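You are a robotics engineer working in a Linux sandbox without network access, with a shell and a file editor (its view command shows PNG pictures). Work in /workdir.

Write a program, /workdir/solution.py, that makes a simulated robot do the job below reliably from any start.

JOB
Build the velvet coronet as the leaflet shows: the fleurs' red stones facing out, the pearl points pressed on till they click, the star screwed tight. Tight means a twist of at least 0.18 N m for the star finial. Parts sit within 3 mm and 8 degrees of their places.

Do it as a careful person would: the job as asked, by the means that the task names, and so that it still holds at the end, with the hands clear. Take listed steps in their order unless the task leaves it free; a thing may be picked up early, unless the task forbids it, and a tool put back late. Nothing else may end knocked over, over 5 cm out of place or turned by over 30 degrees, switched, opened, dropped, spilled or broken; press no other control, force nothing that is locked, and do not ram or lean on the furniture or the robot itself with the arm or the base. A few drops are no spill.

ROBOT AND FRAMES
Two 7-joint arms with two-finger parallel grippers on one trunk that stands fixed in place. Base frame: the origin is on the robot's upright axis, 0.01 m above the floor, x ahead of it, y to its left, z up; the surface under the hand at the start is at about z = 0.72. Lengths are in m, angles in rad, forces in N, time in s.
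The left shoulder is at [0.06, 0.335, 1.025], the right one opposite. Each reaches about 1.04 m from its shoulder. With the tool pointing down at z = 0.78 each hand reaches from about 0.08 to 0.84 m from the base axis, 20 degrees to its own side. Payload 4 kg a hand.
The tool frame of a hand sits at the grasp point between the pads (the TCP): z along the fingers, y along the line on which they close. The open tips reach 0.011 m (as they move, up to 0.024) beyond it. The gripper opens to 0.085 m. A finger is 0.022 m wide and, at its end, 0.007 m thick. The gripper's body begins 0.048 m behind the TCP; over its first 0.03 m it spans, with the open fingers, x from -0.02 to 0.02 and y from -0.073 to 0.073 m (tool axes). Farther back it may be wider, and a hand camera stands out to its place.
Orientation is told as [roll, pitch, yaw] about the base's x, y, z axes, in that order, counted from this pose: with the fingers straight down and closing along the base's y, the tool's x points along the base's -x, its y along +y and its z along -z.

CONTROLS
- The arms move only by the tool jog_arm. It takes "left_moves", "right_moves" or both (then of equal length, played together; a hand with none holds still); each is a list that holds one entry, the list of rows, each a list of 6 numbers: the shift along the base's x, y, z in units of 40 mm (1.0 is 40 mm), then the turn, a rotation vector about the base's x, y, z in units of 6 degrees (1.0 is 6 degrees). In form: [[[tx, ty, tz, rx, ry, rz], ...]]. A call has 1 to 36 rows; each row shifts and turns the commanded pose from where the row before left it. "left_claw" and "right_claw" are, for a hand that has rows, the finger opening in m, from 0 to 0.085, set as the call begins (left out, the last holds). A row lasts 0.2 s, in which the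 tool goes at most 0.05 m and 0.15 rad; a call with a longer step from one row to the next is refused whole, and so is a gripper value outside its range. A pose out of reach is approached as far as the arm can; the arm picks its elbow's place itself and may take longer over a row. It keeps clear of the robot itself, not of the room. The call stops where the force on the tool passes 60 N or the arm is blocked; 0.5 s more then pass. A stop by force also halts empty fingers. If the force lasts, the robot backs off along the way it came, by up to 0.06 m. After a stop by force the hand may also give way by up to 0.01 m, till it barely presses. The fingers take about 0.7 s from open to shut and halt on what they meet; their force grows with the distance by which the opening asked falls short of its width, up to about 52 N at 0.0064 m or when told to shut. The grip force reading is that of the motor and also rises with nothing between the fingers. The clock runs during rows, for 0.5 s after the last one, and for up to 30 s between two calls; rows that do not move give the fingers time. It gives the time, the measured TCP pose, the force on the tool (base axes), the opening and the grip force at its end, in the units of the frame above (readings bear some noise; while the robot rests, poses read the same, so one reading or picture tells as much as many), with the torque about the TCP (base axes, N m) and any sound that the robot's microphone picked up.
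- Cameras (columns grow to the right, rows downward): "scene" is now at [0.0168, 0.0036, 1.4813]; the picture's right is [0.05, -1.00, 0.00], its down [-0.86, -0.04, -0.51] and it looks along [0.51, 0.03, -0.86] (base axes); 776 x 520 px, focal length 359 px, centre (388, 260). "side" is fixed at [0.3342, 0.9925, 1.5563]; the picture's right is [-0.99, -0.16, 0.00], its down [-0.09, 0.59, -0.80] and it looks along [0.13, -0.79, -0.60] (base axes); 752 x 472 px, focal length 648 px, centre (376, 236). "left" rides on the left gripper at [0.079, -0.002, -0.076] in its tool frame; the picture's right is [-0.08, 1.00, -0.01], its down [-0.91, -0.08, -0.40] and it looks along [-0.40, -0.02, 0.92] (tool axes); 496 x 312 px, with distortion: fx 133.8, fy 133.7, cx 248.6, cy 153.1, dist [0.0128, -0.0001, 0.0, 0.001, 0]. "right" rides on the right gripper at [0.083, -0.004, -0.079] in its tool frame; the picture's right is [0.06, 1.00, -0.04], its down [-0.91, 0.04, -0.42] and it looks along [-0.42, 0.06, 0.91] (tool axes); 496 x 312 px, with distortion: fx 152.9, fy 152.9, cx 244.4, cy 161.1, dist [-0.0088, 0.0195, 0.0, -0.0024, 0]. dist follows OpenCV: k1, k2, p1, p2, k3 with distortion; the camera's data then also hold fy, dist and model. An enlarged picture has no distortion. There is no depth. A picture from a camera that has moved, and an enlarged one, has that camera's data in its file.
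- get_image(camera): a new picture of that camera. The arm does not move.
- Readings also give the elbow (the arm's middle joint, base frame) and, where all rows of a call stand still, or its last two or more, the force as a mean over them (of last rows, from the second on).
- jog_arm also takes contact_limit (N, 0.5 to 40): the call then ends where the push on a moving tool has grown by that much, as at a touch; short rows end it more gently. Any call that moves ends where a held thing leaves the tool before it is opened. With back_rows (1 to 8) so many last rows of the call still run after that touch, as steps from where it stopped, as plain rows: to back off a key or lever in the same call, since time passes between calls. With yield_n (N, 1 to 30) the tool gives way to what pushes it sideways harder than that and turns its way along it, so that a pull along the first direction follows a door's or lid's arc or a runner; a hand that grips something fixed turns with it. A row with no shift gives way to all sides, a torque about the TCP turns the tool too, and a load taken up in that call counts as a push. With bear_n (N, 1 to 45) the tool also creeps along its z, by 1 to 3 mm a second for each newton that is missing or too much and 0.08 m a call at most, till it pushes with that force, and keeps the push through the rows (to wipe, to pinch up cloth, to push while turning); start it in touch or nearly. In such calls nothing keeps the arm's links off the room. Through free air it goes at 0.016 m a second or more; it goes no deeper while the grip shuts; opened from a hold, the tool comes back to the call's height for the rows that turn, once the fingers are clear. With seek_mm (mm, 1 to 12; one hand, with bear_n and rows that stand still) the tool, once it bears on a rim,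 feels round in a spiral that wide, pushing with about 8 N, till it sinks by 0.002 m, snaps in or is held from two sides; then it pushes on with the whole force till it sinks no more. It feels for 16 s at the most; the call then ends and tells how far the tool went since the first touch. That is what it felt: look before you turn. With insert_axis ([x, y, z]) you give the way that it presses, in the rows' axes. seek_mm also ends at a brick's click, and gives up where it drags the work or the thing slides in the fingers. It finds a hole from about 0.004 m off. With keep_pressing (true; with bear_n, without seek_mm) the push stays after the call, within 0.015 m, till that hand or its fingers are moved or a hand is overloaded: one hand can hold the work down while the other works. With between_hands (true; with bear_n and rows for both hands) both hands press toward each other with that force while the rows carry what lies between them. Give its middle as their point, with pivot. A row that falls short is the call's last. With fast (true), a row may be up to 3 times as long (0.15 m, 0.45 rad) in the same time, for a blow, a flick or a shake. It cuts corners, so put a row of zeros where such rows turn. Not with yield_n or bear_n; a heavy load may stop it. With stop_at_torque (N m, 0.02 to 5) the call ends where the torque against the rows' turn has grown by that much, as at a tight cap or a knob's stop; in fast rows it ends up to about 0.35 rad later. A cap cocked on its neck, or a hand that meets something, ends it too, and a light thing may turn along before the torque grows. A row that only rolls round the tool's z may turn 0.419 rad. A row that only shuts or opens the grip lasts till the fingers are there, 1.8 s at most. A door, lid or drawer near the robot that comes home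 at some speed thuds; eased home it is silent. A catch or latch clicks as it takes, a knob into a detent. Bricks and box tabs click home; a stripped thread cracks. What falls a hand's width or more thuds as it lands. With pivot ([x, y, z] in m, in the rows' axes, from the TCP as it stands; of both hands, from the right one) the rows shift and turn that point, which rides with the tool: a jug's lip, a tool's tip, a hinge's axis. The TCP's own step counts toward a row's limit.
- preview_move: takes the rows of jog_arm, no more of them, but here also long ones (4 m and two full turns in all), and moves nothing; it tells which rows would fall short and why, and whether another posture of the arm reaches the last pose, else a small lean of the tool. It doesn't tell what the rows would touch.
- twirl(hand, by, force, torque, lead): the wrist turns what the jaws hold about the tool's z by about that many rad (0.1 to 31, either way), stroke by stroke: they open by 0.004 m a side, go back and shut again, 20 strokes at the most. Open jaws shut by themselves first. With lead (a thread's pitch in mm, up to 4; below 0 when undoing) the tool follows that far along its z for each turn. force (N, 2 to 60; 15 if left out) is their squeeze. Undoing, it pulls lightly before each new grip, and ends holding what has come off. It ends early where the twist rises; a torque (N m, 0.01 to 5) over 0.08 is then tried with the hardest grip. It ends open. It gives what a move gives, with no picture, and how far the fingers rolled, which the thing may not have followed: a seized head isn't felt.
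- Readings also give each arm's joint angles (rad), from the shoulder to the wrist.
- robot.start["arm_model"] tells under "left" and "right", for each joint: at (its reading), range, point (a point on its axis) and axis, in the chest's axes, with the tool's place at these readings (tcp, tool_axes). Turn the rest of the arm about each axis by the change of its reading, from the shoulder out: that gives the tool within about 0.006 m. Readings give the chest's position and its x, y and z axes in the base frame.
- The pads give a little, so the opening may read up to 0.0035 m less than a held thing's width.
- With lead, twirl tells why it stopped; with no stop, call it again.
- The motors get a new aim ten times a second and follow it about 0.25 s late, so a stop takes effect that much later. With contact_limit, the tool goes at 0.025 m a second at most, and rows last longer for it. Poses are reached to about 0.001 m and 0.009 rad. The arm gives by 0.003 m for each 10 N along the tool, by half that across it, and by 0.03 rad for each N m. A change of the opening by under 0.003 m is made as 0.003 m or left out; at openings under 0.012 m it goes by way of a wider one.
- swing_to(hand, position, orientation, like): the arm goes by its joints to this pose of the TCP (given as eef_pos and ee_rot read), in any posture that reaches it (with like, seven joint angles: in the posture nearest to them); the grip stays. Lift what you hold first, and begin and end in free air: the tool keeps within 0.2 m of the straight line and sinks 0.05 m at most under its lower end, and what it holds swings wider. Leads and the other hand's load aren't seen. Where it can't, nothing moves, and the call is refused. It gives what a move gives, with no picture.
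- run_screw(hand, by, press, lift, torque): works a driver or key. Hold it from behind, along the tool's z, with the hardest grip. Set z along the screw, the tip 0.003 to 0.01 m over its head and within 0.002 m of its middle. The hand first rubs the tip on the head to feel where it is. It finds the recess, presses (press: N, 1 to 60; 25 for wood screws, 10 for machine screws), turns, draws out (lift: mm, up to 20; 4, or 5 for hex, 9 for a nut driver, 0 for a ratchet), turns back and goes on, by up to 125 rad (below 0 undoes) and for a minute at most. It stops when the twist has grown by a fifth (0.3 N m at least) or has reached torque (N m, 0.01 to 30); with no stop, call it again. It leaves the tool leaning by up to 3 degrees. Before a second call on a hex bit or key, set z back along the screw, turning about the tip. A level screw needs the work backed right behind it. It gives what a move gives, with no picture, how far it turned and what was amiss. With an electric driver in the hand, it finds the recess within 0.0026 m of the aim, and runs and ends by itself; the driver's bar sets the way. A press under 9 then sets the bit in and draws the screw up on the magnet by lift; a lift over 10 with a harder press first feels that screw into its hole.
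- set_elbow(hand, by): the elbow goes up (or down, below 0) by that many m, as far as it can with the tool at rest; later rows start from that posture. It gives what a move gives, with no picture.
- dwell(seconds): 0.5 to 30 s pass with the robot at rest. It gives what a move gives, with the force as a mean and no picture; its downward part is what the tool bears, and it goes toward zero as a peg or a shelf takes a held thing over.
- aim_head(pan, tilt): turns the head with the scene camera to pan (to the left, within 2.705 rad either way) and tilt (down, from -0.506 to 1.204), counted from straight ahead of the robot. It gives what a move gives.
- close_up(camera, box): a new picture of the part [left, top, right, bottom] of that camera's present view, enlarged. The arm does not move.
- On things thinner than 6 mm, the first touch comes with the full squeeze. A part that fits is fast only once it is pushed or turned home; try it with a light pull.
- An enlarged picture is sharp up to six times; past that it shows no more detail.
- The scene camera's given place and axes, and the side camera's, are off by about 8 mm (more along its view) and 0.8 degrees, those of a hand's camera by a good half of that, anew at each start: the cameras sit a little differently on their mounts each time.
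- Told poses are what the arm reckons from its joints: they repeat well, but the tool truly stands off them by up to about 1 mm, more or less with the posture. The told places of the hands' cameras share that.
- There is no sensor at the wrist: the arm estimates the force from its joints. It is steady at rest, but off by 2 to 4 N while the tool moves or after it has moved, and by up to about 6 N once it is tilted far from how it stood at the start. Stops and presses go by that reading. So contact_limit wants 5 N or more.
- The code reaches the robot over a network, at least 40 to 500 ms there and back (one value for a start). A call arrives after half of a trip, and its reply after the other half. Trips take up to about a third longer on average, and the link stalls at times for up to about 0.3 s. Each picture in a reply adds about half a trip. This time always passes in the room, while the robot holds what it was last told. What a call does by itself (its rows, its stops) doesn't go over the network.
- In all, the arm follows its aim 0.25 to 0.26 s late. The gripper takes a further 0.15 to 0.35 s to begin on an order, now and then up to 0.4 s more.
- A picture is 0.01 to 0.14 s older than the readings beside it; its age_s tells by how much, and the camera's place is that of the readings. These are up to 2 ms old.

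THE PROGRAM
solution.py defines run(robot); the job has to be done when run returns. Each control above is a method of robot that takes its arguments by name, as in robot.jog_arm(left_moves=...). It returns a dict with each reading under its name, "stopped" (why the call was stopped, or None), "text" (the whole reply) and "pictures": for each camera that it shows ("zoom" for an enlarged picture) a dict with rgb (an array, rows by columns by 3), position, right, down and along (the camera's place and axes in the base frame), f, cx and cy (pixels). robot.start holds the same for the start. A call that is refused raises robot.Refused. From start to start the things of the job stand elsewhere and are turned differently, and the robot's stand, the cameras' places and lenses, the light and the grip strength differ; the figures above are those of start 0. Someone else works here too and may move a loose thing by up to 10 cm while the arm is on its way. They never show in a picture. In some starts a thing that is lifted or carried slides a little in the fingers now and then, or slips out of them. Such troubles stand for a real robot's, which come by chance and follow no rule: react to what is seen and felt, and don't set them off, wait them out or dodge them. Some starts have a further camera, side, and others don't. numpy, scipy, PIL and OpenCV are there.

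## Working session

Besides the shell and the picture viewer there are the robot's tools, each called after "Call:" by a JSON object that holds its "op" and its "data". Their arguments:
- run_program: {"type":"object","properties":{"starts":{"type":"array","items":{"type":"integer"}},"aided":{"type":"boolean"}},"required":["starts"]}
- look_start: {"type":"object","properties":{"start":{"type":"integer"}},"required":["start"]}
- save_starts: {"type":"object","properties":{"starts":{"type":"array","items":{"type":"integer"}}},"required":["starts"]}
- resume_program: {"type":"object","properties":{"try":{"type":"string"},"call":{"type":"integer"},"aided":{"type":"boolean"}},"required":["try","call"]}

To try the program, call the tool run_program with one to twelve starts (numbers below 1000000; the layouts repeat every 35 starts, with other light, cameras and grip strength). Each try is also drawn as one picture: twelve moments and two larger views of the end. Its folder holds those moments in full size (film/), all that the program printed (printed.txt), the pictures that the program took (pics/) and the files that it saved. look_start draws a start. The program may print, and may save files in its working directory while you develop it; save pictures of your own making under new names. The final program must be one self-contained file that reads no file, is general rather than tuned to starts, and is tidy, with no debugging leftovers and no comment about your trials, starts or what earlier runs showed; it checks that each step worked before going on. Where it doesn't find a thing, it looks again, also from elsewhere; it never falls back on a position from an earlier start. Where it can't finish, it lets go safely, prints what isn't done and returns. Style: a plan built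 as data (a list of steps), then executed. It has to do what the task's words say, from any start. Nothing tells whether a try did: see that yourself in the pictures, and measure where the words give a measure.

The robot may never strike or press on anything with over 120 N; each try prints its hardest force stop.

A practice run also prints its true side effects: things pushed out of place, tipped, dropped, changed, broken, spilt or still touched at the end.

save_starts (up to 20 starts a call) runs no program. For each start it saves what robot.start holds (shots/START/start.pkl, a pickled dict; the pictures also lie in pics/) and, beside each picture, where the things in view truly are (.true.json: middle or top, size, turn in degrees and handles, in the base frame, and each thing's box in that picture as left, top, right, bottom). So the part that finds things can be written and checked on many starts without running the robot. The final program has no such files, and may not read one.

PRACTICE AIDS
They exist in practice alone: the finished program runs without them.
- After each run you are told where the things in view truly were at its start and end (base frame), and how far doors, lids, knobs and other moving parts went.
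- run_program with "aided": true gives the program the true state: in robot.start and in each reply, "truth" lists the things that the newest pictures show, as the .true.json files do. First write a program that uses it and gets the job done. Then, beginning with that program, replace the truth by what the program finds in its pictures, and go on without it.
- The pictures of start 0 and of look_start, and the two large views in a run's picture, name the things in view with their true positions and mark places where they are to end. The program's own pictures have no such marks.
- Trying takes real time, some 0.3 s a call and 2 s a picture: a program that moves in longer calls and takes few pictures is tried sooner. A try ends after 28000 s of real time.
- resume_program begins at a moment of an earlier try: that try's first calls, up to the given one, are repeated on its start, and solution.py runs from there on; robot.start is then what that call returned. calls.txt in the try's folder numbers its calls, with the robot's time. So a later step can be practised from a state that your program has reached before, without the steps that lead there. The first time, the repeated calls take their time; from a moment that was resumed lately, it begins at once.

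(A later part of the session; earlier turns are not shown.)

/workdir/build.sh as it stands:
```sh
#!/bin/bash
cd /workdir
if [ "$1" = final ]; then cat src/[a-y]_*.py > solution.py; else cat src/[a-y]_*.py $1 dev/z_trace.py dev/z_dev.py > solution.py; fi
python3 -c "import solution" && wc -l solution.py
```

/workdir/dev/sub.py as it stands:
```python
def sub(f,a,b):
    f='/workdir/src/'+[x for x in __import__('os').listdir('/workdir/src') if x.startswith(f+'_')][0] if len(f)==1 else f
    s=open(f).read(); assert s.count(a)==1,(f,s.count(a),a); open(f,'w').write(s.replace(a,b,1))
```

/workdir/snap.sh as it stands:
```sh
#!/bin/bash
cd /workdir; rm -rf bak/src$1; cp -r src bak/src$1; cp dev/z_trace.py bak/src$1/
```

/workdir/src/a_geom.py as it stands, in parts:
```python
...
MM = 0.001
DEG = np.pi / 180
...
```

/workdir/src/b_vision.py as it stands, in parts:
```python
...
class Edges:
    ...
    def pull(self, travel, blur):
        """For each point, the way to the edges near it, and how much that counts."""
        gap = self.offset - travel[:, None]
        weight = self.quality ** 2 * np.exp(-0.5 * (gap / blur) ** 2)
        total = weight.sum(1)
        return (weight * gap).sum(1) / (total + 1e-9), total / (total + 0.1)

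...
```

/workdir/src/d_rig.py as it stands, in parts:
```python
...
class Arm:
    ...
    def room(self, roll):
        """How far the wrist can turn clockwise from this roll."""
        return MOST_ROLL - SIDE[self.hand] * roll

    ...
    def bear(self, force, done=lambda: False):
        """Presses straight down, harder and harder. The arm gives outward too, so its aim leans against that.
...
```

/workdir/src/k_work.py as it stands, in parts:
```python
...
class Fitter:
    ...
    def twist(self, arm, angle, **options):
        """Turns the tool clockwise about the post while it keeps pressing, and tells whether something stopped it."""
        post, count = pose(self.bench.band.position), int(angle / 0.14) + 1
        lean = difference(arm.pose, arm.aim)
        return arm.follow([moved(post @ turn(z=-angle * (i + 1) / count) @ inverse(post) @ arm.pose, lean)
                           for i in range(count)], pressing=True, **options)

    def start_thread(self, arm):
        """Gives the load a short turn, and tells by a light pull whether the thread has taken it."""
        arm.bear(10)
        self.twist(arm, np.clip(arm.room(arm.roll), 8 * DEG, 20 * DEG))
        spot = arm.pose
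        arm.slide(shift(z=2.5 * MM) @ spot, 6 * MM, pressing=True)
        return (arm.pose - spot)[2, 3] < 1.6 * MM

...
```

```bash
cd /workdir/dev && cat > e44.py <<'E'
from sub import sub
sub('k', '''self.start_thread(arm)):''', '''self.start_thread(arm, goal)):''')
sub('k', '''    def start_thread(self, arm):
        """Gives the load a short turn, and tells by a light pull whether the thread has taken it."""
        arm.bear(10)
        self.twist(arm, np.clip(arm.room(arm.roll), 8 * DEG, 20 * DEG))
        spot = arm.pose
''', '''    def start_thread(self, arm, goal):
        """Gives the load a short turn, and tells whether the thread has taken it: by its height, else by a light pull."""
        arm.bear(10)
        self.twist(arm, np.clip(arm.room(arm.roll), 8 * DEG, 20 * DEG))
        spot = arm.pose
        if -2.5 * MM < (spot - goal)[2, 3] < 0.5 * MM:
            return True
''')
E
python3 e44.py && sed -i 's/spy(Fitter,.start_thread.,lambda r,_,F,arm:/spy(Fitter,"start_thread",lambda r,_,F,arm,g:/' z_trace.py && grep -n start_thread z_trace.py | cut -c1-90; cd ..; cat src/a_geom.py src/b_vision.py
```

```text
50:spy(Fitter,"start_thread",lambda r,_,F,arm,g:log(' thread',bool(r),'lag',difference(arm
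"""Builds the velvet coronet with two arms.

Things are found by fitting the outlines of small solid models to enlarged
pictures. Poses are 4 x 4 matrices in metres. The board's frame has its origin
under the post, x to the robot's right and y away from it.
"""
import copy
import itertools
from contextlib import suppress
from dataclasses import dataclass, replace
from functools import cached_property, lru_cache

import cv2
import numpy as np
from scipy import ndimage
from scipy.optimize import least_squares
from scipy.spatial import ConvexHull, cKDTree
from scipy.spatial.transform import Rotation

MM = 0.001
DEG = np.pi / 180
HANDS = ("left", "right")
OTHER = {"left": "right", "right": "left"}
SIDE = {"left": 1, "right": -1}


class Trouble(Exception):
    """A step has not worked this time."""


# ---------------------------------------------------------------- poses

def pose(position=(0, 0, 0), rotation=None):
    result = np.eye(4)
    result[:3, 3] = position
    if rotation is not None:
        result[:3, :3] = rotation
    return result


def shift(x=0.0, y=0.0, z=0.0):
    return pose((x, y, z))


def turn(x=0.0, y=0.0, z=0.0):
    return nudge((0, 0, 0, x, y, z))


def nudge(six):
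    """The pose of a shift and a rotation vector."""
    return pose(six[:3], cv2.Rodrigues(np.array(six[3:6], float))[0])


def inverse(frame):
    return np.linalg.inv(frame)


def apply(frame, points):
    return np.asarray(points) @ frame[:3, :3].T + frame[:3, 3]


def difference(start, goal):
    """Shift and rotation vector, in the base's axes, from start to goal."""
    spin = Rotation.from_matrix(goal[:3, :3] @ start[:3, :3].T).as_rotvec()
    return np.r_[goal[:3, 3] - start[:3, 3], spin]


def heading(frame):
    return np.arctan2(frame[1, 0], frame[0, 0])


def close(one, other, distance, angle):
    way = difference(one, other)
    return length(way[:3]) < distance and length(way[3:]) < angle


def moved(frame, six):
    """The frame, shifted, and turned about its own origin, in the base's axes."""
    return pose(frame[:3, 3] + six[:3], nudge(six)[:3, :3] @ frame[:3, :3])


def along(axes, six):
    """A shift and a rotation vector along the axes of a pose, in the base's axes."""
    return (np.reshape(six, (2, 3)) @ axes[:3, :3].T).ravel()


def length(vectors):
    return np.linalg.norm(vectors, axis=-1)


def unit(vectors):
    return vectors / (length(vectors)[..., None] + 1e-12)


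def first(entry):
    return entry[0]


def ramp(value, zero, one):
    return np.clip((value - zero) / (one - zero), 0, 1)


DOWN = turn(y=np.pi)


# ---------------------------------------------------------------- solids and outlines

class Solid:
    """A convex piece of a model, which is a list of these. One that is not edged only hides others."""

    def __init__(self, points, paint, edged=True):
        self.points = np.asarray(points, float)
        self.paint = paint
        self.edged = edged
        self.centre = (self.points.min(0) + self.points.max(0)) / 2
        self.radius = length(self.points - self.centre).max()

    @cached_property
    def planes(self):
        return np.unique(ConvexHull(self.points).equations.round(7), axis=0)

    def entry(self, eye, rays):
        """How far each unit ray from the eye goes before it enters the solid."""
        result = np.full(len(rays), np.inf)
        towards = self.centre - eye
        near = np.flatnonzero(towards @ towards - (rays @ towards) ** 2 < self.radius ** 2)
        if len(near):
            slope = rays[near] @ self.planes[:, :3].T + 1e-12
            depth = -(self.planes[:, :3] @ eye + self.planes[:, 3]) / slope
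            enter = np.where(slope < 0, depth, -np.inf).max(1)
            leave = np.where(slope > 0, depth, np.inf).min(1)
            result[near] = np.where((enter < leave) & (enter > 0), enter, np.inf)
        return result

    def rim(self, eye, step):
        """Even steps round the silhouette: the two corners of each and the share between them."""
        rays = self.points - eye
        ahead = unit(self.centre - eye)
        right = unit(np.cross(ahead, (0.36, 0.48, 0.8)))
        flat = rays @ np.c_[right, np.cross(ahead, right)] / (rays @ ahead)[:, None]
        flat *= length(self.centre - eye) / step
        first = cv2.convexHull(flat.astype(np.float32), returnPoints=False)[:, 0]
        second = np.roll(first, -1)
        sides = length(flat[second] - flat[first]) + 1e-9
        ends = np.cumsum(sides)
        count = max(int(ends[-1]), 6)
        along = (np.arange(count) + 0.5) * ends[-1] / count
        side = np.searchsorted(ends, along)
        return first[side], second[side], 1 - (ends[side] - along) / sides[side]


def hidden(points, eye, solids):
    """For each point, whether one of the solids lies between it and the eye."""
    rays, depth = unit(points - eye), length(points - eye)
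    return np.min([depth, *(solid.entry(eye, rays) for solid in solids)], 0) < depth


@dataclass
class Outline:
    """Points on the visible edges of a model, with their directions and the paint inside."""
    points: np.ndarray
    tangents: np.ndarray
    paints: np.ndarray

    def part(self, keep):
        return Outline(self.points[keep], self.tangents[keep], self.paints[keep])


def outline(model, eye, step):
    """The edges between different paints, seen from an eye in the model's frame."""
    points, tangents, owners = [], [], []
    for index, solid in enumerate(model):
        if not solid.edged:
            continue
        first, second, share = solid.rim(eye, step)
        side = solid.points[second] - solid.points[first]
        points.append(solid.points[first] + side * share[:, None])
        tangents.append(unit(side))
        owners.append(np.full(len(share), index))
    points, tangents, owners = map(np.concatenate, (points, tangents, owners))
    paints = np.array([solid.paint for solid in model])[owners]
    beside = points + 0.15 * MM * unit(np.cross(tangents, points - eye))
    rays, depth = unit(beside - eye), length(beside - eye)
    seen = np.ones(len(points), bool)
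    for index, solid in enumerate(model):
        test = np.flatnonzero(seen & (owners != index))
        limit = np.where(paints[test] == solid.paint, np.inf, depth[test])
        seen[test] = solid.entry(eye, rays[test]) >= limit
    return Outline(points, tangents, paints).part(seen)


# ---------------------------------------------------------------- pictures

def goldenness(rgb):
    r, g, b = np.moveaxis(rgb + 6, -1, 0)
    return np.maximum(ramp(np.minimum(r, 1.3 * g) / b, 1.05, 1.6), 0.6 * ramp(np.minimum(r, g), 235, 255))


def likeness(paint, colours):
    """How well a view's colours match a paint, from 0 to 1."""
    r, g, b = np.moveaxis(colours[..., :3] + 6, -1, 0)
    low, high = np.minimum(np.minimum(r, g), b), np.maximum(np.maximum(r, g), b)
    if paint == "gold":
        return colours[..., 3]
    if paint in ("white", "fur"):
        return ramp(low / high, 0.55, 0.72) * ramp(low, 50, 100)
    if paint == "steel":
        return ramp(low / high, 0.5, 0.75)
    if paint == "blue":
        return ramp(b / np.maximum(r, g), 1.25, 1.6)
    if paint == "red":
        return ramp(r / g * (b / g) ** 0.3, 1.45, 1.9)
    if paint == "bare":
        return 1 - likeness("red", colours)
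    if paint == "velvet":
        return ramp(r / g, 1.0, 1.3) * ramp(b / g, 0.7, 0.85)
    if paint == "wood":
        return ramp(r / b, 1.1, 1.3)
    if paint == "felt":
        return ramp(np.minimum(g, 1.15 * b) / r, 1.1, 1.25) * ramp(b / g, 1.6, 1.4)
    return np.ones(r.shape, np.float32)


def contrast(change, level):
    """Strength of a colour change; a change of hue counts more than one of shade."""
    relative = change / (level + 0.5 * level.mean(-1, keepdims=True) + 20)
    return 2 * relative - relative.mean(-1, keepdims=True)


def hue_change(tones):
    return length(tones - 0.8 * tones.mean(-1, keepdims=True))


def pieced(pictures):
    """Joins enlarged pictures that a camera took from one place, and evens out their exposure."""
    zooms = np.array([[pictures[0]["f"] / picture["f"]] for picture in pictures])
    middles = zooms * [(picture["cx"], picture["cy"]) for picture in pictures]
    middle, shape = middles.max(0), pictures[0]["rgb"].shape[:2]
    size = tuple(int(side) for side in (middle - middles + zooms * shape[::-1]).max(0))
    weight = np.outer(*(np.minimum(np.arange(1, side + 1), np.arange(side, 0, -1)) for side in shape))[..., None]
    total = np.zeros((*size[::-1], 4), np.float32)
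    for picture, zoom, own in zip(pictures, zooms, middles):
        piece = cv2.warpAffine(np.dstack([picture["rgb"] * weight, weight]).astype(np.float32),
                               np.c_[zoom * np.eye(2), middle - own + (zoom - 1) / 2], size)
        seam = (total[..., 3] > 0.5) & (piece[..., 3] > 0.5)
        if seam.any():
            before, now = (np.mean(sums[seam, :3] / sums[seam, 3:], 0) + 1 for sums in (total, piece))
            piece[..., :3] *= before / now
        total += piece
    return {**pictures[0], "rgb": total[..., :3] / (total[..., 3:] + 1e-6), "cx": middle[0], "cy": middle[1]}


class View:
    """A picture with its camera's pose, and the solids (in the base frame) that may hide things.

    Its colours have four channels: red, green, blue and goldenness.
    """

    def __init__(self, picture, blinds=()):
        rgb = np.asarray(picture["rgb"], np.float32)
        self.size = np.array(rgb.shape[1::-1])
        self.colours = np.dstack([rgb, goldenness(rgb)])
        self.f = picture["f"]
        self.middle = np.array([picture["cx"], picture["cy"]]) - 0.5
        axes = np.array([picture["right"], picture["down"], picture["along"]]).T
        self.told = pose(picture["position"], Rotation.from_matrix(axes).as_matrix())
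        self.pose = self.told
        self.blinds = list(blinds)

    def pixels(self, local):
        return local[..., :2] / np.maximum(local[..., 2:], 1e-3) * self.f + self.middle

    def project(self, points):
        return self.pixels(apply(inverse(self.pose), points))

    def on_level(self, pixels, z):
        """The points at height z that these pixels show."""
        flat = (np.atleast_2d(pixels) - self.middle) / self.f
        rays = np.c_[flat, np.ones(len(flat))] @ self.pose[:3, :3].T
        return self.pose[:3, 3] + rays * ((z - self.pose[2, 3]) / rays[:, 2:])

    def grain(self, point):
        """The size of a pixel at a point."""
        return length(point - self.pose[:3, 3]) / self.f

    def sample(self, pixels):
        return cv2.remap(self.colours, pixels.astype(np.float32), None, cv2.INTER_LINEAR,
                         borderMode=cv2.BORDER_REPLICATE)

    def against(self, spots):
        """How each pixel's tone differs from that of a ground on which most of these points lie."""
        tones = np.log(cv2.GaussianBlur(self.colours[..., :3], (0, 0), 0.8) + 12)
        ground = np.median(np.log(self.sample(self.project(spots)[None])[0, :, :3] + 12), axis=0)
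        step = int(4 * MM / self.grain(spots.mean(0))) + 1
        for width in (0.2, 0.12, 0.08):
            weights = np.exp(-(hue_change(tones[::step, ::step] - ground) / width) ** 2)[..., None] + 1e-9
            sums = cv2.GaussianBlur(np.dstack([tones[::step, ::step] * weights, weights]), (0, 0), 6)
            ground = sums[..., :3] / sums[..., 3:]
        return tones - cv2.resize(ground, self.size)

    def learn_grounds(self, wood, felt, board):
        """Takes account of wood that looks golden and of gold that mirrors the felt, given points on each."""
        on_felt = np.zeros(self.size[::-1], np.uint8)
        board = board[apply(inverse(self.pose), board)[:, 2] > 0.02]
        on_felt = cv2.fillConvexPoly(on_felt, cv2.convexHull(self.project(board).astype(np.int32)), 1) > 0
        if len(wood) > 60:
            self.colours[..., 3] *= np.maximum(on_felt, ramp(hue_change(self.against(wood)), 0.03, 0.18))
        if len(felt) > 60:
            red, _, blue = np.moveaxis(self.against(felt), -1, 0)
            mirrored = on_felt * ramp(red - blue, 0.1, 0.35) * ramp(blue, 0.1, -0.15)
            self.colours[..., 3] = np.maximum(self.colours[..., 3], 0.85 * mirrored)

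    def shows(self, points):
        pixels = self.project(points)
        return np.all((pixels > 2) & (pixels < self.size - 3), axis=1) & ~hidden(points, self.pose[:3, 3], self.blinds)


class Edges:
    """The edges that a picture shows along the normals of a model's outline."""

    def __init__(self, model, view, local, reach, spacing=3.0):
        eye = inverse(local)[:3, 3]
        centre = np.mean([solid.centre for solid in model], axis=0)
        self.view = view
        self.grain = length(eye - centre) / view.f
        whole = outline(model, eye, spacing * self.grain)
        self.line = whole.part(view.shows(apply(view.pose @ local, whole.points)))
        self.share = len(self.line.points) / max(len(whole.points), 1)
        self.origin = view.pixels(apply(local, self.line.points))
        along = unit(view.pixels(apply(local, self.line.points + 1e-5 * self.line.tangents)) - self.origin)
        self.normal = along[:, ::-1] * (1, -1)
        span = int(min(reach / self.grain, 60)) + 6
        steps = np.arange(-span, span + 1.0)
        self.offset = np.zeros((len(along), len(steps) - 6))
        self.quality = self.offset.copy()
        if len(along):
            self.scan(steps, along)

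    def scan(self, steps, along):
        lines = self.origin[:, None] + steps[:, None] * self.normal[:, None]
        before, on, after = (self.view.sample(lines + side * along[:, None]) for side in (-1, 0, 1))
        profile = ndimage.gaussian_filter1d((before + on + after) / 3, 0.6, axis=1)
        change = np.gradient(profile[..., :3], axis=1) * 2
        steep = length(change)
        inner, peak, outer = steep[:, 2:-4], steep[:, 3:-3], steep[:, 4:-2]
        crest = (peak > inner) & (peak >= outer)
        self.offset = steps[3:-3] + np.where(crest, (outer - inner) / (4 * peak - 2 * inner - 2 * outer + 1e-6), 0)
        strength = length(contrast(change, profile[..., :3]))[:, 3:-3]
        square = peak ** 2 / (peak ** 2 + 3 * length((after - before)[:, 3:-3, :3]) ** 2 + 1e-6)
        match = np.ones_like(peak)
        for paint in np.unique(self.line.paints):
            rows = self.line.paints == paint
            like = likeness(paint, profile[rows])
            match[rows] = (0.15 + 0.85 * like[:, :-6]) * (1 - 0.45 * like[:, 6:])
        self.quality = crest * square * match * strength ** 2 / (strength ** 2 + 0.12 ** 2)

    def travel(self, local):
        """How far the outline's points go along their normals with the model at another pose."""
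        return ((self.view.pixels(apply(local, self.line.points)) - self.origin) * self.normal).sum(1)

    def pull(self, travel, blur):
        """For each point, the way to the edges near it, and how much that counts."""
        gap = self.offset - travel[:, None]
        weight = self.quality ** 2 * np.exp(-0.5 * (gap / blur) ** 2)
        total = weight.sum(1)
        return (weight * gap).sum(1) / (total + 1e-9), total / (total + 0.1)

    def support(self, local, blur=1.2):
        gap = self.offset - self.travel(local)[:, None]
        return (self.quality * np.exp(-0.5 * (gap / max(blur, 0.35 * MM / self.grain)) ** 2)).max(1)


@dataclass
class Fit:
    values: np.ndarray
    spread: np.ndarray
    scores: list
    shares: list

    @property
    def score(self):
        return np.dot(self.scores, self.shares) / (np.sum(self.shares) + 1e-9)


def fit(terms, doubt, reach, start=None, spacing=3.0):
    """Finds the values that lay outlines on the edges in pictures.

    A term is a model, a view and a function from the values to the model's pose
    in that camera. doubt is how far each value may be from zero, and reach how
    far the outlines may be off at first.
    """
    doubt = np.asarray(doubt, float)
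    values = np.zeros(len(doubt)) if start is None else np.array(start, float)
    probes = np.eye(len(doubt)) * 1e-5
    rounds = max(2, int(np.log2(reach / (0.25 * MM))) + 1)
    for width in reach * 0.5 ** np.arange(rounds):
        linear = []
        for model, view, place in terms:
            edges = Edges(model, view, place(values), 1.3 * width, spacing)
            linear.append((edges, np.stack([edges.travel(place(values + probe)) for probe in probes], 1) / 1e-5))
        step = np.zeros(len(doubt))
        for share in np.geomspace(0.6, 0.3, 6):
            stiffness, force = np.diag(doubt ** -2), -(values + step) / doubt ** 2
            for edges, slopes in linear:
                blur = max(share * width / edges.grain, 1.0)
                gap, weight = edges.pull(slopes @ step, blur)
                weighted = slopes.T * weight / (1 + 0.1 * blur ** 2)
                stiffness += weighted @ slopes
                force += weighted @ gap
            step += np.linalg.solve(stiffness, force)
        values += step
    supports = [edges.support(place(values)) for (edges, _), (_, _, place) in zip(linear, terms)]
    return Fit(values, np.sqrt(np.diag(np.linalg.inv(stiffness))),
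               [support.sum() / max(len(support), 1) for support in supports],
               [edges.share for edges, _ in linear])


def paintwork(model, view, frame):
    """For each of the model's paints, how well the picture's colours match it at those of its spots that are in sight."""
    eye = apply(inverse(frame), view.pose[:3, 3])
    targets = np.concatenate([solid.centre + share * (solid.points[::len(solid.points) // 12 + 1] - solid.centre)
                              for solid in model for share in (0.4, 0.75)])
    rays = unit(targets[view.shows(apply(frame, targets))] - eye)
    paints = np.array([solid.paint for solid in model])[np.argmin([solid.entry(eye, rays) for solid in model], 0)]
    if not len(rays):
        return {}
    colours = view.sample(view.project(apply(frame, eye + rays))[None])[0]
    return {paint: likeness(paint, colours[paints == paint]) for paint in set(paints) - {"hole"}}


class Chart:
    """A view drawn on the x-y plane of a frame, on which outlines are slid about to find things."""
    DIRECTIONS = 16

    def __init__(self, view, frame, low, high, cell):
        self.view, self.frame, self.low, self.cell = view, frame, np.asarray(low, float), cell
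        self.eye = apply(inverse(frame), view.pose[:3, 3])
        xs, ys = np.meshgrid(np.arange(low[0], high[0], cell), np.arange(low[1], high[1], cell))
        spots = apply(frame, np.dstack([xs, ys, 0 * xs]))
        blur = max(0.4 * cell / view.grain(spots.mean((0, 1))), 0.3)
        self.colours = cv2.remap(cv2.GaussianBlur(view.colours, (0, 0), blur), view.project(spots).astype(np.float32),
                                 None, cv2.INTER_LINEAR, borderMode=cv2.BORDER_REPLICATE)
        smooth = cv2.GaussianBlur(self.colours[..., :3], (0, 0), 0.7)
        dx, dy = (contrast(cv2.Sobel(smooth, -1, *order) / 4, smooth) for order in ((1, 0), (0, 1)))
        self.tensor = (dx * dx).sum(2), (dx * dy).sum(2), (dy * dy).sum(2)
        self.open = np.ones(xs.shape, np.uint8)
        self.layers = {}

    def cells(self, points):
        """Where points, given in the chart's frame, appear on it."""
        flat = self.eye[:2] + (points - self.eye)[..., :2] * self.eye[2] / (self.eye[2] - points[..., 2:])
        return np.rint((flat - self.low) / self.cell).astype(np.int32)

    def cover(self, model, frame):
        """Leaves out of the search what a known thing accounts for."""
        for solid in model:
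            corners = self.cells(apply(inverse(self.frame) @ frame, solid.points))
            cv2.fillConvexPoly(self.open, cv2.convexHull(corners), 0)
        self.layers = {}

    def openness(self, points):
        columns, rows = np.clip(self.cells(apply(inverse(self.frame), points)), 0, np.flip(self.open.shape) - 1).T
        return self.open[rows, columns].mean()

    def layer(self, paint):
        """For each outward direction, how strongly the paint has such an edge near each cell."""
        if paint not in self.layers:
            xx, xy, yy = self.tensor
            like = likeness(paint, self.colours) * self.open
            self.layers[paint] = np.zeros((self.DIRECTIONS, *like.shape), np.uint8)
            for index in range(self.DIRECTIONS):
                x, y = (float(part) for part in turn(z=2 * np.pi * index / self.DIRECTIONS)[:2, 0])
                across = x * x * xx + 2 * x * y * xy + y * y * yy
                edge = across ** 2 / ((across + 0.12 ** 2) * (3 * (xx + yy) - 2 * across + 1e-6))
                inside, outside = (np.roll(like, (round(way * y), round(way * x)), (0, 1)) for way in (2, -2))
                match = (0.1 * self.open + 0.9 * inside) * (1 - 0.45 * outside)
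                spread = (85 * edge * match).astype(np.uint8)
                for shape in (cv2.MORPH_RECT, cv2.MORPH_CROSS, cv2.MORPH_RECT):
                    spread = cv2.dilate(spread, cv2.getStructuringElement(shape, (3, 3)))
                    self.layers[paint][index] += spread
        return self.layers[paint]

    def slide(self, line, local, reach, count=1):
        """The best scores and poses of an outline that is slid about the pose local in the chart's frame."""
        points, tangents = apply(local, line.points), line.tangents @ local[:3, :3].T
        out = np.cross(tangents, points - self.eye)
        directions = np.rint(np.arctan2(out[:, 1], out[:, 0]) * self.DIRECTIONS / (2 * np.pi)).astype(int)
        enlarged = self.eye[2] / (self.eye[2] - points[:, 2].mean())
        half = int(reach * enlarged / self.cell) + 1
        side = 2 * half + 1
        corners = self.cells(points) - half
        within = np.all((corners >= 0) & (corners + side <= self.open.shape[::-1]), axis=1)
        total = np.zeros((side, side), np.uint16)
        for paint in np.unique(line.paints):
            rows = within & (line.paints == paint)
            windows = np.lib.stride_tricks.sliding_window_view(self.layer(paint), (side, side), (1, 2))
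            total += windows[directions[rows], corners[rows, 1], corners[rows, 0]].sum(0, dtype=np.uint16)
        found = []
        for _ in range(count):
            _, best, _, spot = cv2.minMaxLoc(total)
            way = (np.array(spot) - half) * self.cell / enlarged
            found.append((best / 255 / len(points), self.frame @ shift(*way) @ local))
            cv2.circle(total, spot, int(12 * MM / self.cell), 0, -1)
        return found
```

```bash
cd /workdir && cat src/f_bench.py src/h_setup.py src/i_sight.py
```

```text
# ---------------------------------------------------------------- what stands where

BOX_CORNERS = np.array(list(itertools.product((0, 1), repeat=3)))


class Thing:
    """A thing whose pose is kept in the frame of what carries it: an arm, the band, or else the base."""

    def __init__(self, kind, frame=None):
        self.kind, self.local, self.carrier = kind, frame, None

    @property
    def known(self):
        return self.local is not None

    @property
    def pose(self):
        return self.carrier.pose @ self.local if self.carrier else self.local

    @property
    def position(self):
        return self.pose[:3, 3]

    def put(self, frame, carrier=None):
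        self.local, self.carrier = inverse(carrier.pose) @ frame if carrier else frame, carrier

    def solids(self):
        return placed(self.pose, self.kind.model)

    def surroundings(self, margin):
        """The corners of a box round the thing."""
        span = np.array([self.kind.corners.min(0) - margin, self.kind.corners.max(0) + margin])
        return apply(self.pose, span[BOX_CORNERS, range(3)])


def near(boxes, frame, cloud, within):
    """The points of a cloud (rows of x, y and z) that may lie within a distance of the boxes, in the boxes' frame."""
    back = inverse(frame).astype(np.float32)
    cloud = back[:3, :3] @ cloud + back[:3, 3:]
    low, high = (boxes[:, 0].min(0) - within).tolist(), (boxes[:, 1].max(0) + within).tolist()
    return cloud.compress(np.all([(a < row) & (row < b) for a, row, b in zip(low, cloud, high)], axis=0), axis=1)


def gap(boxes, cloud, most):
    """The least distance, along any axis, from boxes to a cloud; below zero for a point inside."""
    middles, halves = (np.float32(0.5 * (boxes[:, 1] + side * boxes[:, 0])).T[..., None] for side in (1, -1))
    return float((abs(cloud[:, None] - middles) - halves).max(0).min(initial=most))


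def cloud_of(*points):
    return np.ascontiguousarray(np.concatenate(points).T, np.float32)


@lru_cache(maxsize=None)
def hand_cloud(millimetres):
    return surface([block(*box.T, "robot") for box in hand_boxes(millimetres * MM, millimetres * MM)], 7 * MM)


class Bench:
    """The band, the board, the parts and the furniture round them."""

    def __init__(self, band, board, size, names=()):
        self.size, self.mm = size, size * MM
        self.band = Thing(Kind("band", band_model(), size, 4, centred=False, grain=4), band)
        self.board = Thing(Kind("board", felt_model(), size, 2, centred=False), board)
        self.stands = Kind("stands", stands_model(), size, centred=False, grain=3)
        corners = np.array([(1, 1), (1, -1), (-1, -1), (-1, 1), (1, 1)]) * FELT * self.mm
        edge = np.concatenate([np.linspace(a, b, int(length(b - a) / (3 * MM))) for a, b in zip(corners, corners[1:])])
        self.board_cloud = np.r_[self.stands.cloud, np.c_[edge, np.zeros(len(edge))]]
        self.leaflet, self.table, self.rack, self.furniture = None, None, [], np.zeros((0, 3))
        self.kinds = catalogue(size) if names else {}
        self.parts = [Thing(self.kinds[name]) for name in names]

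    def furnish(self, leaflet, table):
        side, rack = (placed(table @ scaled(MM), [block((13, end), (-5, 290), (-20, 236), "steel")]) for end in (48, 450))
        self.leaflet, self.table, self.rack = leaflet, table, rack
        self.furniture = np.r_[surface(side, 6 * MM), surface(rack, 18 * MM),
                               apply(leaflet.pose @ shift(y=-5 * MM), leaflet.kind.cloud)]

    def loose(self, name=None):
        return [part for part in self.parts if not part.carrier and name in (None, part.kind.name)]

    def known(self, *but):
        return [thing for thing in (self.band, *self.parts) if thing.known and thing not in but]

    def missing(self, kind):
        return [part for part in self.parts if part.kind is kind and not part.known]

    def homes(self, kind):
        """The poses that a kind of part can have in the board's narrow stands."""
        return [self.board.pose @ shift((x + aside) * self.mm, y * self.mm, kind.half) @ turn(z=side * np.pi / 2)
                for x, y in FLEUR_STANDS for side in (-1, 1) for aside in (-2, 0, 2) if kind.name == "fleur"]

    def sunk(self, kind, frame):
        """The share of a part that lies within the wood of the stands, unless it is at home in them."""
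        points = apply(inverse(self.board.pose) @ frame, kind.cloud)
        within = [np.all(abs(points - solid.centre) < np.ptp(solid.points, axis=0) / 2, 1) for solid in self.stands.model]
        return 0 if self.homes(kind) else np.any(within, 0).mean()

    def on_table(self, points):
        x, y, _ = apply(inverse(self.table), points).T / MM
        across, back, _ = apply(inverse(self.leaflet.pose), points).T
        return (-TABLE[0] < x) & (x < 0) & (abs(y) < TABLE[1]) & ((back < 0) | (abs(across) > 0.21))

    def on_felt(self, points, margin=0.0):
        return np.all(abs(apply(inverse(self.board.pose), points)[..., :2]) < np.multiply(FELT, self.mm) + margin, -1)

    def in_wall(self, point):
        """Whether a point lies in the band's wall or its fur."""
        x, y, z = apply(inverse(self.band.pose), point) / self.mm
        return -5 < np.hypot(x, y) - RIM < 12 and z < 40

    def level(self, points):
        """The height of the table, the felt or the band's floor under each point."""
        in_band = length((points - self.band.position)[..., :2]) < RIM * self.mm
        heights = np.where(in_band, BAND_FLOOR, np.where(self.on_felt(points), 0, -BOARD_THICKNESS))
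        return self.board.position[2] + self.mm * heights

    def blinds(self, *but):
        """The solids that may stand in a camera's way."""
        return self.rack + [solid for thing in self.known(*but) for solid in thing.solids()]

    def obstacles(self, *but):
        """Points on all that a hand has to keep off."""
        return cloud_of(*(apply(thing.pose, thing.kind.cloud) for thing in self.known(*but)),
                        apply(self.board.pose, self.board_cloud), self.furniture)

    def headroom(self, boxes, tool):
        """How high the boxes stay above what is under them."""
        corners = apply(tool, boxes[:, BOX_CORNERS, range(3)])
        return (corners[..., 2] - self.level(corners)).min()

    def clearance(self, boxes, tool, obstacles):
        return min(gap(boxes, near(boxes, tool, obstacles, 0.04), 0.04), self.headroom(boxes, tool))


# ---------------------------------------------------------------- getting one's bearings

def fit_pose(model, views, frame, doubt, reach, spacing=3.0, axes=np.eye(4)):
    """The pose near frame at which the model best fits the views, and that fit. The doubt is along these axes."""
    def posed(six):
        return moved(frame, along(axes, six))

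    terms = [(model, view, lambda six, to_camera=inverse(view.pose): to_camera @ posed(six)) for view in views]
    result = fit(terms, doubt, reach, spacing=spacing)
    return posed(result.values), result


def upright(across, up, yaw):
    """The doubt in the pose of a thing that stands level."""
    return across, across, up, 1e-4, 1e-4, yaw


def find_band(kind, view, near, reach, heights=(0,), yaws=(0,), cell=1.5 * MM):
    """The band's pose within reach of a pose, and the score of its fit."""
    chart = Chart(view, near, [-reach - 0.25] * 2, [reach + 0.25] * 2, cell)
    guesses = [shift(z=height) @ turn(z=yaw) for height in heights for yaw in yaws]
    found = [chart.slide(outline(kind.model, apply(inverse(guess), chart.eye), 4 * MM), guess, reach)[0]
             for guess in guesses]
    doubt = upright(0.005, np.ptp(heights) + 1e-4, 0.1)
    frame, result = fit_pose(kind.model, [view], max(found, key=first)[1], doubt, 4 * cell)
    return frame, result.score


def find_board(kind, view, band):
    """The pose of the board on which the band stands."""
    chart = Chart(view, pose(band[:3, 3]), (-0.6, -0.6), (0.6, 0.6), 4 * MM)
    guesses = [turn(z=yaw * DEG) for yaw in np.arange(-180, 0, 1.5)]
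    found = [chart.slide(outline(kind.model, apply(inverse(guess), chart.eye), 0.01), guess, 0.12)[0]
             for guess in guesses]
    frame, result = fit_pose(kind.model, [view], max(found, key=first)[1],
                             upright(0.01, 0.01, 0.05), 0.012, spacing=10)
    return frame, result.score


def find_leaflet(view, board):
    kind = Kind("leaflet", leaflet_model(), 1, centred=False, grain=8)
    chart = Chart(view, board, (-0.8, -0.1), (0.8, 1.3), 6 * MM)
    guesses = [shift(x, 0.2, -BOARD_THICKNESS * MM) @ turn(z=yaw * DEG)
               for x in np.arange(-0.2, 0.21, 0.02) for yaw in range(-20, 21, 2)]
    found = [chart.slide(kind.outline(apply(inverse(guess), chart.eye)), guess, 0.06)[0] for guess in guesses]
    return Thing(kind, fit_pose(kind.model, [view], max(found, key=first)[1],
                                upright(0.02, 1e-4, 0.05), 0.02, spacing=10)[0])


def find_table(camera, board):
    model = placed(scaled(MM), table_model())
    view = camera.look(apply(board, list(itertools.product((0.3, 0.5), (-0.05, 0.46), (0, 0.24)))))
    chart = Chart(view, board, (0.1, -0.1), (1.2, 1.2), 3 * MM)
    guesses = [shift(0.39, 0.12, -BOARD_THICKNESS * MM) @ turn(z=yaw * DEG) for yaw in range(-8, 9)]
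    found = [chart.slide(outline(model, apply(inverse(guess), chart.eye), 0.012), guess, 0.07)[0] for guess in guesses]
    return fit_pose(model, [view], max(found, key=first)[1], upright(0.02, 1e-4, 0.05), 0.012, spacing=5)[0]


def survey_points(board):
    return apply(board, list(itertools.product((-0.43, 0.43), (-0.21, 0.24), (-0.01, 0.09))))


def furnish(rig, bench, view):
    bench.furnish(find_leaflet(view, bench.board.pose), find_table(rig.cameras["scene"], bench.board.pose))


def first_sight(rig):
    """The bench as the head's camera alone shows it, looking further round if need be."""
    blank = Bench(shift(0.55, 0.05, 0.738), np.eye(4), 1.025)
    for head in (None, (0, 1.0), (0.5, 1.0), (-0.5, 1.0)):
        if head:
            rig.call("aim_head", pan=head[0], tilt=head[1])
            rig.cameras["scene"] = Camera(rig, "scene", rig.call("get_image", camera="scene")["pictures"]["scene"])
        view = rig.cameras["scene"].look(list(itertools.product((0.25, 1.0), (-0.45, 0.55), (0.73,))))
        band, score = find_band(blank.band.kind, view, blank.band.pose, 0.3, (-0.03, 0, 0.03),
                                np.arange(6) * 15 * DEG, 2 * MM)
        board, board_score = find_board(blank.board.kind, view, band)
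        if score > 0.2 and board_score > 0.15:
            band[:3, :3] = board[:3, :3]
            for frame in (band, board):
                frame[:3, 3] = view.on_level(view.project(frame[:3, 3]), blank.band.position[2])
            bench = Bench(band, board, blank.size)
            furnish(rig, bench, view)
            return bench
    raise Trouble("the band is nowhere to be seen")


def band_sightings(rig, bench, arm):
    """Views of the band from tool poses that differ as much as they can, each with the band's pose in it."""
    mover = Mover(rig, bench)
    spots = mover.lookouts(arm, apply(bench.band.pose, (0, 0, 0.04)), 0.26)
    marks = [apply(inverse(spot), bench.band.position) for spot in spots]
    traits = np.array([np.r_[spot[:3, 0], 2 * spot[:3, 2], 5 * spot[:3, 3], 5 * mark] for spot, mark in zip(spots, marks)])
    chosen = [0][:len(spots)]
    while len(chosen) < min(6, len(spots)):
        chosen.append(length(traits[:, None] - traits[chosen]).min(1).argmax())
    sightings = []
    for spot in sorted((spots[index] for index in chosen), key=lambda tool: -Posture(arm.hand, tool).roll):
        try:
            mover.travel(arm, spot, opening=WIDE_OPEN)
        except Trouble:
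            continue
        view = arm.camera.look(apply(bench.band.pose, disc(0.1, 0.01, 0.04, "band").points))
        band, score = find_band(bench.band.kind, view, bench.band.pose, 0.12, np.arange(-0.024, 0.03, 0.012))
        if score > 0.25:
            sightings.append((arm.hand, view, band))
            bench.band.put(shift(*(band - bench.band.pose)[:2, 3]) @ bench.band.pose)
    mover.park(arm)
    return sightings


def calibrate(rig, rough, sightings):
    """Fits the cameras' mounts, the arms' offsets and the band's pose and size to all the sightings."""
    model, names = rough.band.kind.model, list(rig.cameras)
    doubt = np.r_[upright(0.03, 0.015, 0.05), 0.04, [0.5 * MM] * 3, ([0.008] * 3 + [0.015] * 3) * 3]

    def correction(values, name):
        return nudge(values[10 + 6 * names.index(name):])

    def offset(values, name):
        return values[7:10] * SIDE.get(name, 0)

    def place(name, view):
        return lambda values: (inverse(pose(offset(values, name)) @ view.told @ correction(values, name))
                               @ moved(rough.band.pose, values) @ scaled(1 + values[6]))

    def misses(values):
        marks = lathe([(0.07, 0.04)], "band", 4).points
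        return np.concatenate([values / doubt] + [
            (view.pixels(apply(place(name, view)(values), marks)) - view.project(apply(band, marks))).ravel()
            for name, view, band in sightings])

    start = least_squares(misses, 0 * doubt, x_scale=doubt, loss="soft_l1", f_scale=2).x
    result = fit([(model, view, place(name, view)) for name, view, _ in sightings], doubt, 2 * MM, start)
    if result.score < 0.25:
        raise Trouble("the cameras do not agree on the band")
    for name, camera in rig.cameras.items():
        camera.correction = correction(result.values, name)
    for hand, arm in rig.arms.items():
        arm.correct(offset(result.values, hand))
    return moved(rough.band.pose, result.values), rough.size * (1 + result.values[6])


def take_bearings(rig, names):
    """Finds the band, board and furniture, and trues up the cameras. Gives the bench and a view of it all."""
    for arm in rig.arms.values():
        swing_aside(arm)
    rough = first_sight(rig)
    before = rough.band.position
    sightings = [sighting for arm in rig.arms.values() for sighting in band_sightings(rig, rough, arm)]
    if any(sum(name == hand for name, _, _ in sightings) < 4 for hand in HANDS):
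        raise Trouble("the hands' cameras have not seen the band well enough")
    overview = rig.cameras["scene"].look(survey_points(rough.board.pose), (3, 2))
    band = find_band(rough.band.kind, overview, rough.band.pose, 0.06, (-0.03, 0, 0.03))[0]
    if length(overview.on_level(overview.project(band[:3, 3]), before[2]) - before) > 3 * MM:
        raise Trouble("the band has moved")
    band, size = calibrate(rig, rough, [*sightings, ("scene", overview, band)])
    rig.cameras["scene"].corrected(overview)
    bench = Bench(band, rough.board.pose, size, names)
    board = find_board(bench.board.kind, overview, band)[0]
    board[:3, 3] = overview.on_level(overview.project(board[:3, 3]), band[2, 3])
    bench.board.put(board)
    furnish(rig, bench, overview)
    return bench, overview


# ---------------------------------------------------------------- finding the parts

CONVINCING = 0.17
FROM_AFAR = (3 * MM, 3 * MM, MM, 0.03, 0.03, 0.25)
FROM_NEAR = (3 * MM, 3 * MM, 3 * MM, 0.15, 0.15, 0.25)
IN_FINGERS = (3 * MM, 0.5 * MM, 3 * MM, 0.02, 0.2, 0.02)
IN_PLACE = (0.5 * MM, 0.5 * MM, 0.5 * MM, 0.015, 0.015, 0.015)


class Sight:
    """Keeps the bench's knowledge in step with what the cameras show."""

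    def __init__(self, rig, bench):
        self.rig, self.bench = rig, bench
        self.mirages = []

    def screened(self, view, thing=None):
        """The view with all other known things as blinds."""
        view = copy.copy(view)
        view.blinds = view.blinds + placed(self.bench.board.pose, self.bench.stands.model) + self.bench.blinds(thing)
        return view

    def learn_grounds(self, view):
        bench = self.bench
        pixels = np.array(list(itertools.product(*(np.linspace(4, side - 5, 40) for side in view.size))))
        spots = view.on_level(pixels, bench.board.position[2])
        spots = spots[bench.on_table(spots) & self.screened(view).shows(spots)]
        view.learn_grounds(spots[~bench.on_felt(spots, 6 * MM)], spots[bench.on_felt(spots)],
                           apply(bench.board.pose, bench.board_cloud))
        return view

    def chart(self, view, frame, low, high, cell, sought=None):
        """A chart with the known things left out, all but the band's base, on which a part may have fallen."""
        chart = Chart(view, frame, low, high, cell)
        for thing in self.bench.known(sought):
            chart.cover([solid for solid in thing.kind.model if solid.paint != "fur"], thing.pose)
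        return chart

    def settled(self, kind, frame, view):
        """The pose moved along the line of sight till the part rests on what is under it."""
        ray = frame[:3, 3] - view.pose[:3, 3]
        for _ in range(2):
            corners = apply(frame, kind.corners)
            frame = pose(ray / ray[2] * (self.bench.level(corners) - corners[:, 2]).max()) @ frame
        return frame

    @staticmethod
    def judged(kind, views, guess, doubt, axes=np.eye(4)):
        """How convincingly the views show a part near a guessed pose, and its pose."""
        frame, result = fit_pose(kind.model, views, guess, doubt, doubt[0], 4, axes)
        matches = [match.mean() for view in views for match in paintwork(kind.model, view, frame).values()
                   if len(match) >= 5]
        return result.score * np.mean(matches or 0) * ramp(max(result.shares), 0, 0.4), frame

    def right_way_round(self, kind, views, merit, frame):
        """A merit and a pose, or those of the part turned round if its red stone shows on the other side."""
        if kind.folds > 1:
            return merit, frame
        ways = (merit, frame), self.judged(kind, views, frame @ turn(z=np.pi), np.multiply(IN_PLACE, 3))
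        redness = [sum(np.sum(paintwork(kind.model, view, way).get("red", 0.35) - 0.35) for view in views)
                   for _, way in ways]
        return ways[int(redness[1] > redness[0] + 6)]

    def ranked(self, kind, views, guesses, doubt, count=2, axes=np.eye(4)):
        """The merits and poses that fits from these guesses lead to; the best few are jolted and fitted again."""
        found = sorted((self.judged(kind, views, guess, doubt, axes) for guess in guesses), key=first, reverse=True)
        jolts = [along(axes, side * six) for six in np.diag(doubt) for side in (-1, 1)
                 if six[:3].sum() > 2 * MM or six[3:].sum() > 0.1]
        for index in range(min(count, len(found))):
            merit = 0
            while found[index][0] > merit + 0.02:
                merit, frame = found[index]
                found[index] = max([found[index], *(self.judged(kind, views, moved(frame, jolt), doubt, axes)
                                                    for jolt in jolts)], key=first)
        return sorted(found, key=first, reverse=True)

    def guesses(self, kind, chart, spots, reach, rests, count):
        """The likeliest poses round these spots of a chart, only a few in any one place."""
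        starts = [shift(*spot) @ rest for spot in spots for rest in rests]
        found = [entry for start in starts
                 for entry in chart.slide(kind.outline(apply(inverse(start), chart.eye)), start, reach, 2)]
        chosen = []
        for _, frame in sorted(found, key=first, reverse=True):
            rivals = [other for other in chosen if length((other - frame)[:2, 3]) < 0.8 * kind.radius]
            new = len(rivals) < 3 and all(kind.error(other, frame)[1] > 25 * DEG for other in rivals)
            if new and self.bench.on_table(frame[:3, 3]):
                chosen.append(frame)
            if len(chosen) == count:
                break
        return [self.settled(kind, frame, chart.view) for frame in chosen]

    def claim(self, kind, chart, guesses):
        """Gives the best of these poses to the parts of that kind that are still missing."""
        view, missing = self.screened(chart.view), self.bench.missing(kind)
        for merit, frame in self.ranked(kind, [view], guesses, FROM_AFAR, len(missing) + 2):
            doubts = sum(other is kind and length(spot - frame[:3, 3]) < 0.02 for other, spot in self.mirages)
            plausible = doubts < 2 and self.bench.on_table(frame[:3, 3]) and not self.bench.in_wall(frame[:3, 3])
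            if missing and merit > CONVINCING and plausible and chart.openness(apply(frame, kind.cloud)) > 0.55:
                missing.pop().put(self.settled(kind, frame, view))
                chart.cover(kind.model, frame)

    def is_gone(self, part, view):
        """Whether a part's place is in plain view, and the part is not there."""
        view = self.screened(view, part)
        return (view.shows(apply(part.pose, part.kind.cloud)).mean() > 0.6
                and self.judged(part.kind, [view], part.pose, FROM_AFAR)[0] < CONVINCING)

    def survey(self, view):
        """Finds the loose parts that a view of the bench shows, the large kinds first."""
        bench = self.bench
        for part in bench.loose():
            if part.known and self.is_gone(part, view):
                part.put(None)
        chart = self.chart(view, bench.board.pose, (-0.56, -0.3), (0.56, 0.38), 0.9 * MM)
        spots = np.array(list(itertools.product(np.linspace(-0.36, 0.36, 7), np.linspace(-0.165, 0.195, 4), (0,))))
        spots = spots[view.shows(apply(bench.board.pose, spots))]
        for kind in bench.kinds.values():
            for rests in (kind.rests, kind.rests + kind.falls):
                if bench.missing(kind):
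                    count = 3 * len(bench.missing(kind)) + 9
                    self.claim(kind, chart, self.guesses(kind, chart, spots, 0.062, rests, count) + bench.homes(kind))
            if bench.homes(kind):
                chart.cover(bench.stands.model, bench.board.pose)

    def inspect(self, part, views, least=CONVINCING):
        """Finds a loose part in close views, or forgets its place if it is not there."""
        kind, span = part.kind, 1.8 * part.kind.radius + 0.03
        ground = shift(*part.position[:2], self.bench.level(part.position))
        charts = [self.chart(view, ground, [-span] * 2, [span] * 2, kind.radius / 35, part) for view in views]
        guesses = [part.pose @ turn(y=pitch * DEG) @ turn(z=yaw * DEG) for pitch in range(0, 360, 72) for yaw in (0, 180)]
        guesses += [guess for chart in charts for guess in self.guesses(kind, chart, [(0, 0)], 0.025,
                                                                        kind.rests + kind.falls, 5)]
        views = [self.screened(view, part) for view in views]
        found = [(merit - 3 * length(frame[:3, 3] - part.position) - 0.6 * self.bench.sunk(kind, frame), frame)
                 for merit, frame in self.ranked(kind, views, guesses, FROM_NEAR)
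                 if all(length(frame[:3, 3] - other.position) > 9 * MM for other in self.bench.known(part))
                 and not self.bench.in_wall(frame[:3, 3])]
        merit, frame = max(found, key=first, default=(0, None))
        if merit < least:
            self.mirages.append((kind, part.position))
        part.put(self.right_way_round(kind, views, merit, frame)[1] if merit >= least else None)

    def confirm(self, part, views):
        """Refines a part's pose with one more view, the last. If that shows the place, the part must still be there."""
        views = [self.screened(view, part) for view in views]
        frame = self.judged(part.kind, views, part.pose, FROM_NEAR)[1]
        shown = views[-1].shows(apply(part.pose, part.kind.cloud)).mean() > 0.25
        if shown and self.judged(part.kind, views[-1:], frame, IN_PLACE)[0] < 0.7 * CONVINCING:
            raise Trouble(f"the {part.kind.name} is no longer where it was")
        part.put(part.kind.nearest(frame, part.pose), part.carrier)

    def measure(self, arm, views):
        """Finds how the load sits in the fingers; a view from the side comes last."""
        part, kind = arm.load, arm.load.kind
        views = [self.screened(view, part) for view in views]
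        plane = pose(part.position, views[-1].pose[:3, :3]) @ DOWN
        chart = Chart(views[-1], plane, [-2 * kind.radius - 0.02] * 2, [2 * kind.radius + 0.02] * 2, kind.radius / 45)
        starts = [inverse(plane) @ moved(part.pose, along(arm.pose, (0, 0, 0, 0, pitch * DEG, 0)))
                  for pitch in range(-40, 41, 8)]
        found = sorted((chart.slide(kind.outline(apply(inverse(start), chart.eye)), start, 0.015)[0]
                        for start in starts), key=first, reverse=True)
        eye = views[-1].pose[:3, 3]
        guesses = [pose((frame[:3, 3] - eye) * ((part.position - frame[:3, 3]) @ arm.pose[:3, 1])
                        / ((frame[:3, 3] - eye) @ arm.pose[:3, 1])) @ frame for _, frame in found[:3]]
        usual = self.judged(kind, views, part.pose, np.multiply(IN_FINGERS, 0.6), arm.pose)
        slid = self.ranked(kind, views, guesses, IN_FINGERS, 1, arm.pose)[0]
        merit, frame = self.right_way_round(kind, views, *(slid if slid[0] > 1.25 * usual[0] else usual))
        if merit < 0.7 * CONVINCING:
            raise Trouble(f"the {kind.name} cannot be made out in the fingers")
        part.put(frame, arm)

    def follow_band(self, view):
        """Finds the band again, further afield if it is not where it was."""
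        band, view = self.bench.band, self.screened(view, self.bench.band)
        frame, result = fit_pose(band.kind.model, [view], band.pose, upright(4 * MM, 1e-5, 0.05), 4 * MM)
        far, score = find_band(band.kind, view, band.pose, 0.11, yaws=np.arange(-15, 16, 5) * DEG)
        if max(score, result.score) < 0.2:
            raise Trouble("the band cannot be made out")
        band.put(far if score > result.score else frame)

    def take_aim(self, arm):
        """Measures the load and the band against each other, with the cameras of both hands."""
        part, band = arm.load, self.bench.band
        cameras = arm.camera, arm.other.camera
        close = [camera.look(part.surroundings(8 * MM)) for camera in cameras]
        wide = [camera.look(apply(band.pose, band.kind.cloud * 1.1)) for camera in cameras]
        self.follow_band(wide[0])
        seen = fit_pose(band.kind.model, [self.screened(wide[1], band)], band.pose, upright(2 * MM, MM, 0.01), 3 * MM)[0]
        close[1].pose = band.pose @ inverse(seen) @ close[1].pose
        self.measure(arm, close)

    def sees_in_place(self, part, views):
        views = [self.screened(view, part) for view in views]
        merit, frame = self.right_way_round(part.kind, views, *self.judged(part.kind, views, part.pose, FROM_NEAR))
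        distance, angle = part.kind.error(frame, part.pose)
        return merit > 1.2 * CONVINCING and distance < 5 * MM and angle < 10 * DEG
```

```bash
cd /workdir; ./snap.sh 043; ./build.sh final; grep -n "open(\|pickle\|truth\|print(" solution.py; python3 -m pyflakes solution.py 2>&1 | head; awk 'length>125' solution.py | wc -l
```

```text
2435 solution.py
2434:        print(f"Stopped: {trouble}.")
2435:    print(f"Not done: {', '.join(map(str, steps))}." if steps else "The coronet is built.")
python3.13: No module named pyflakes
0
```

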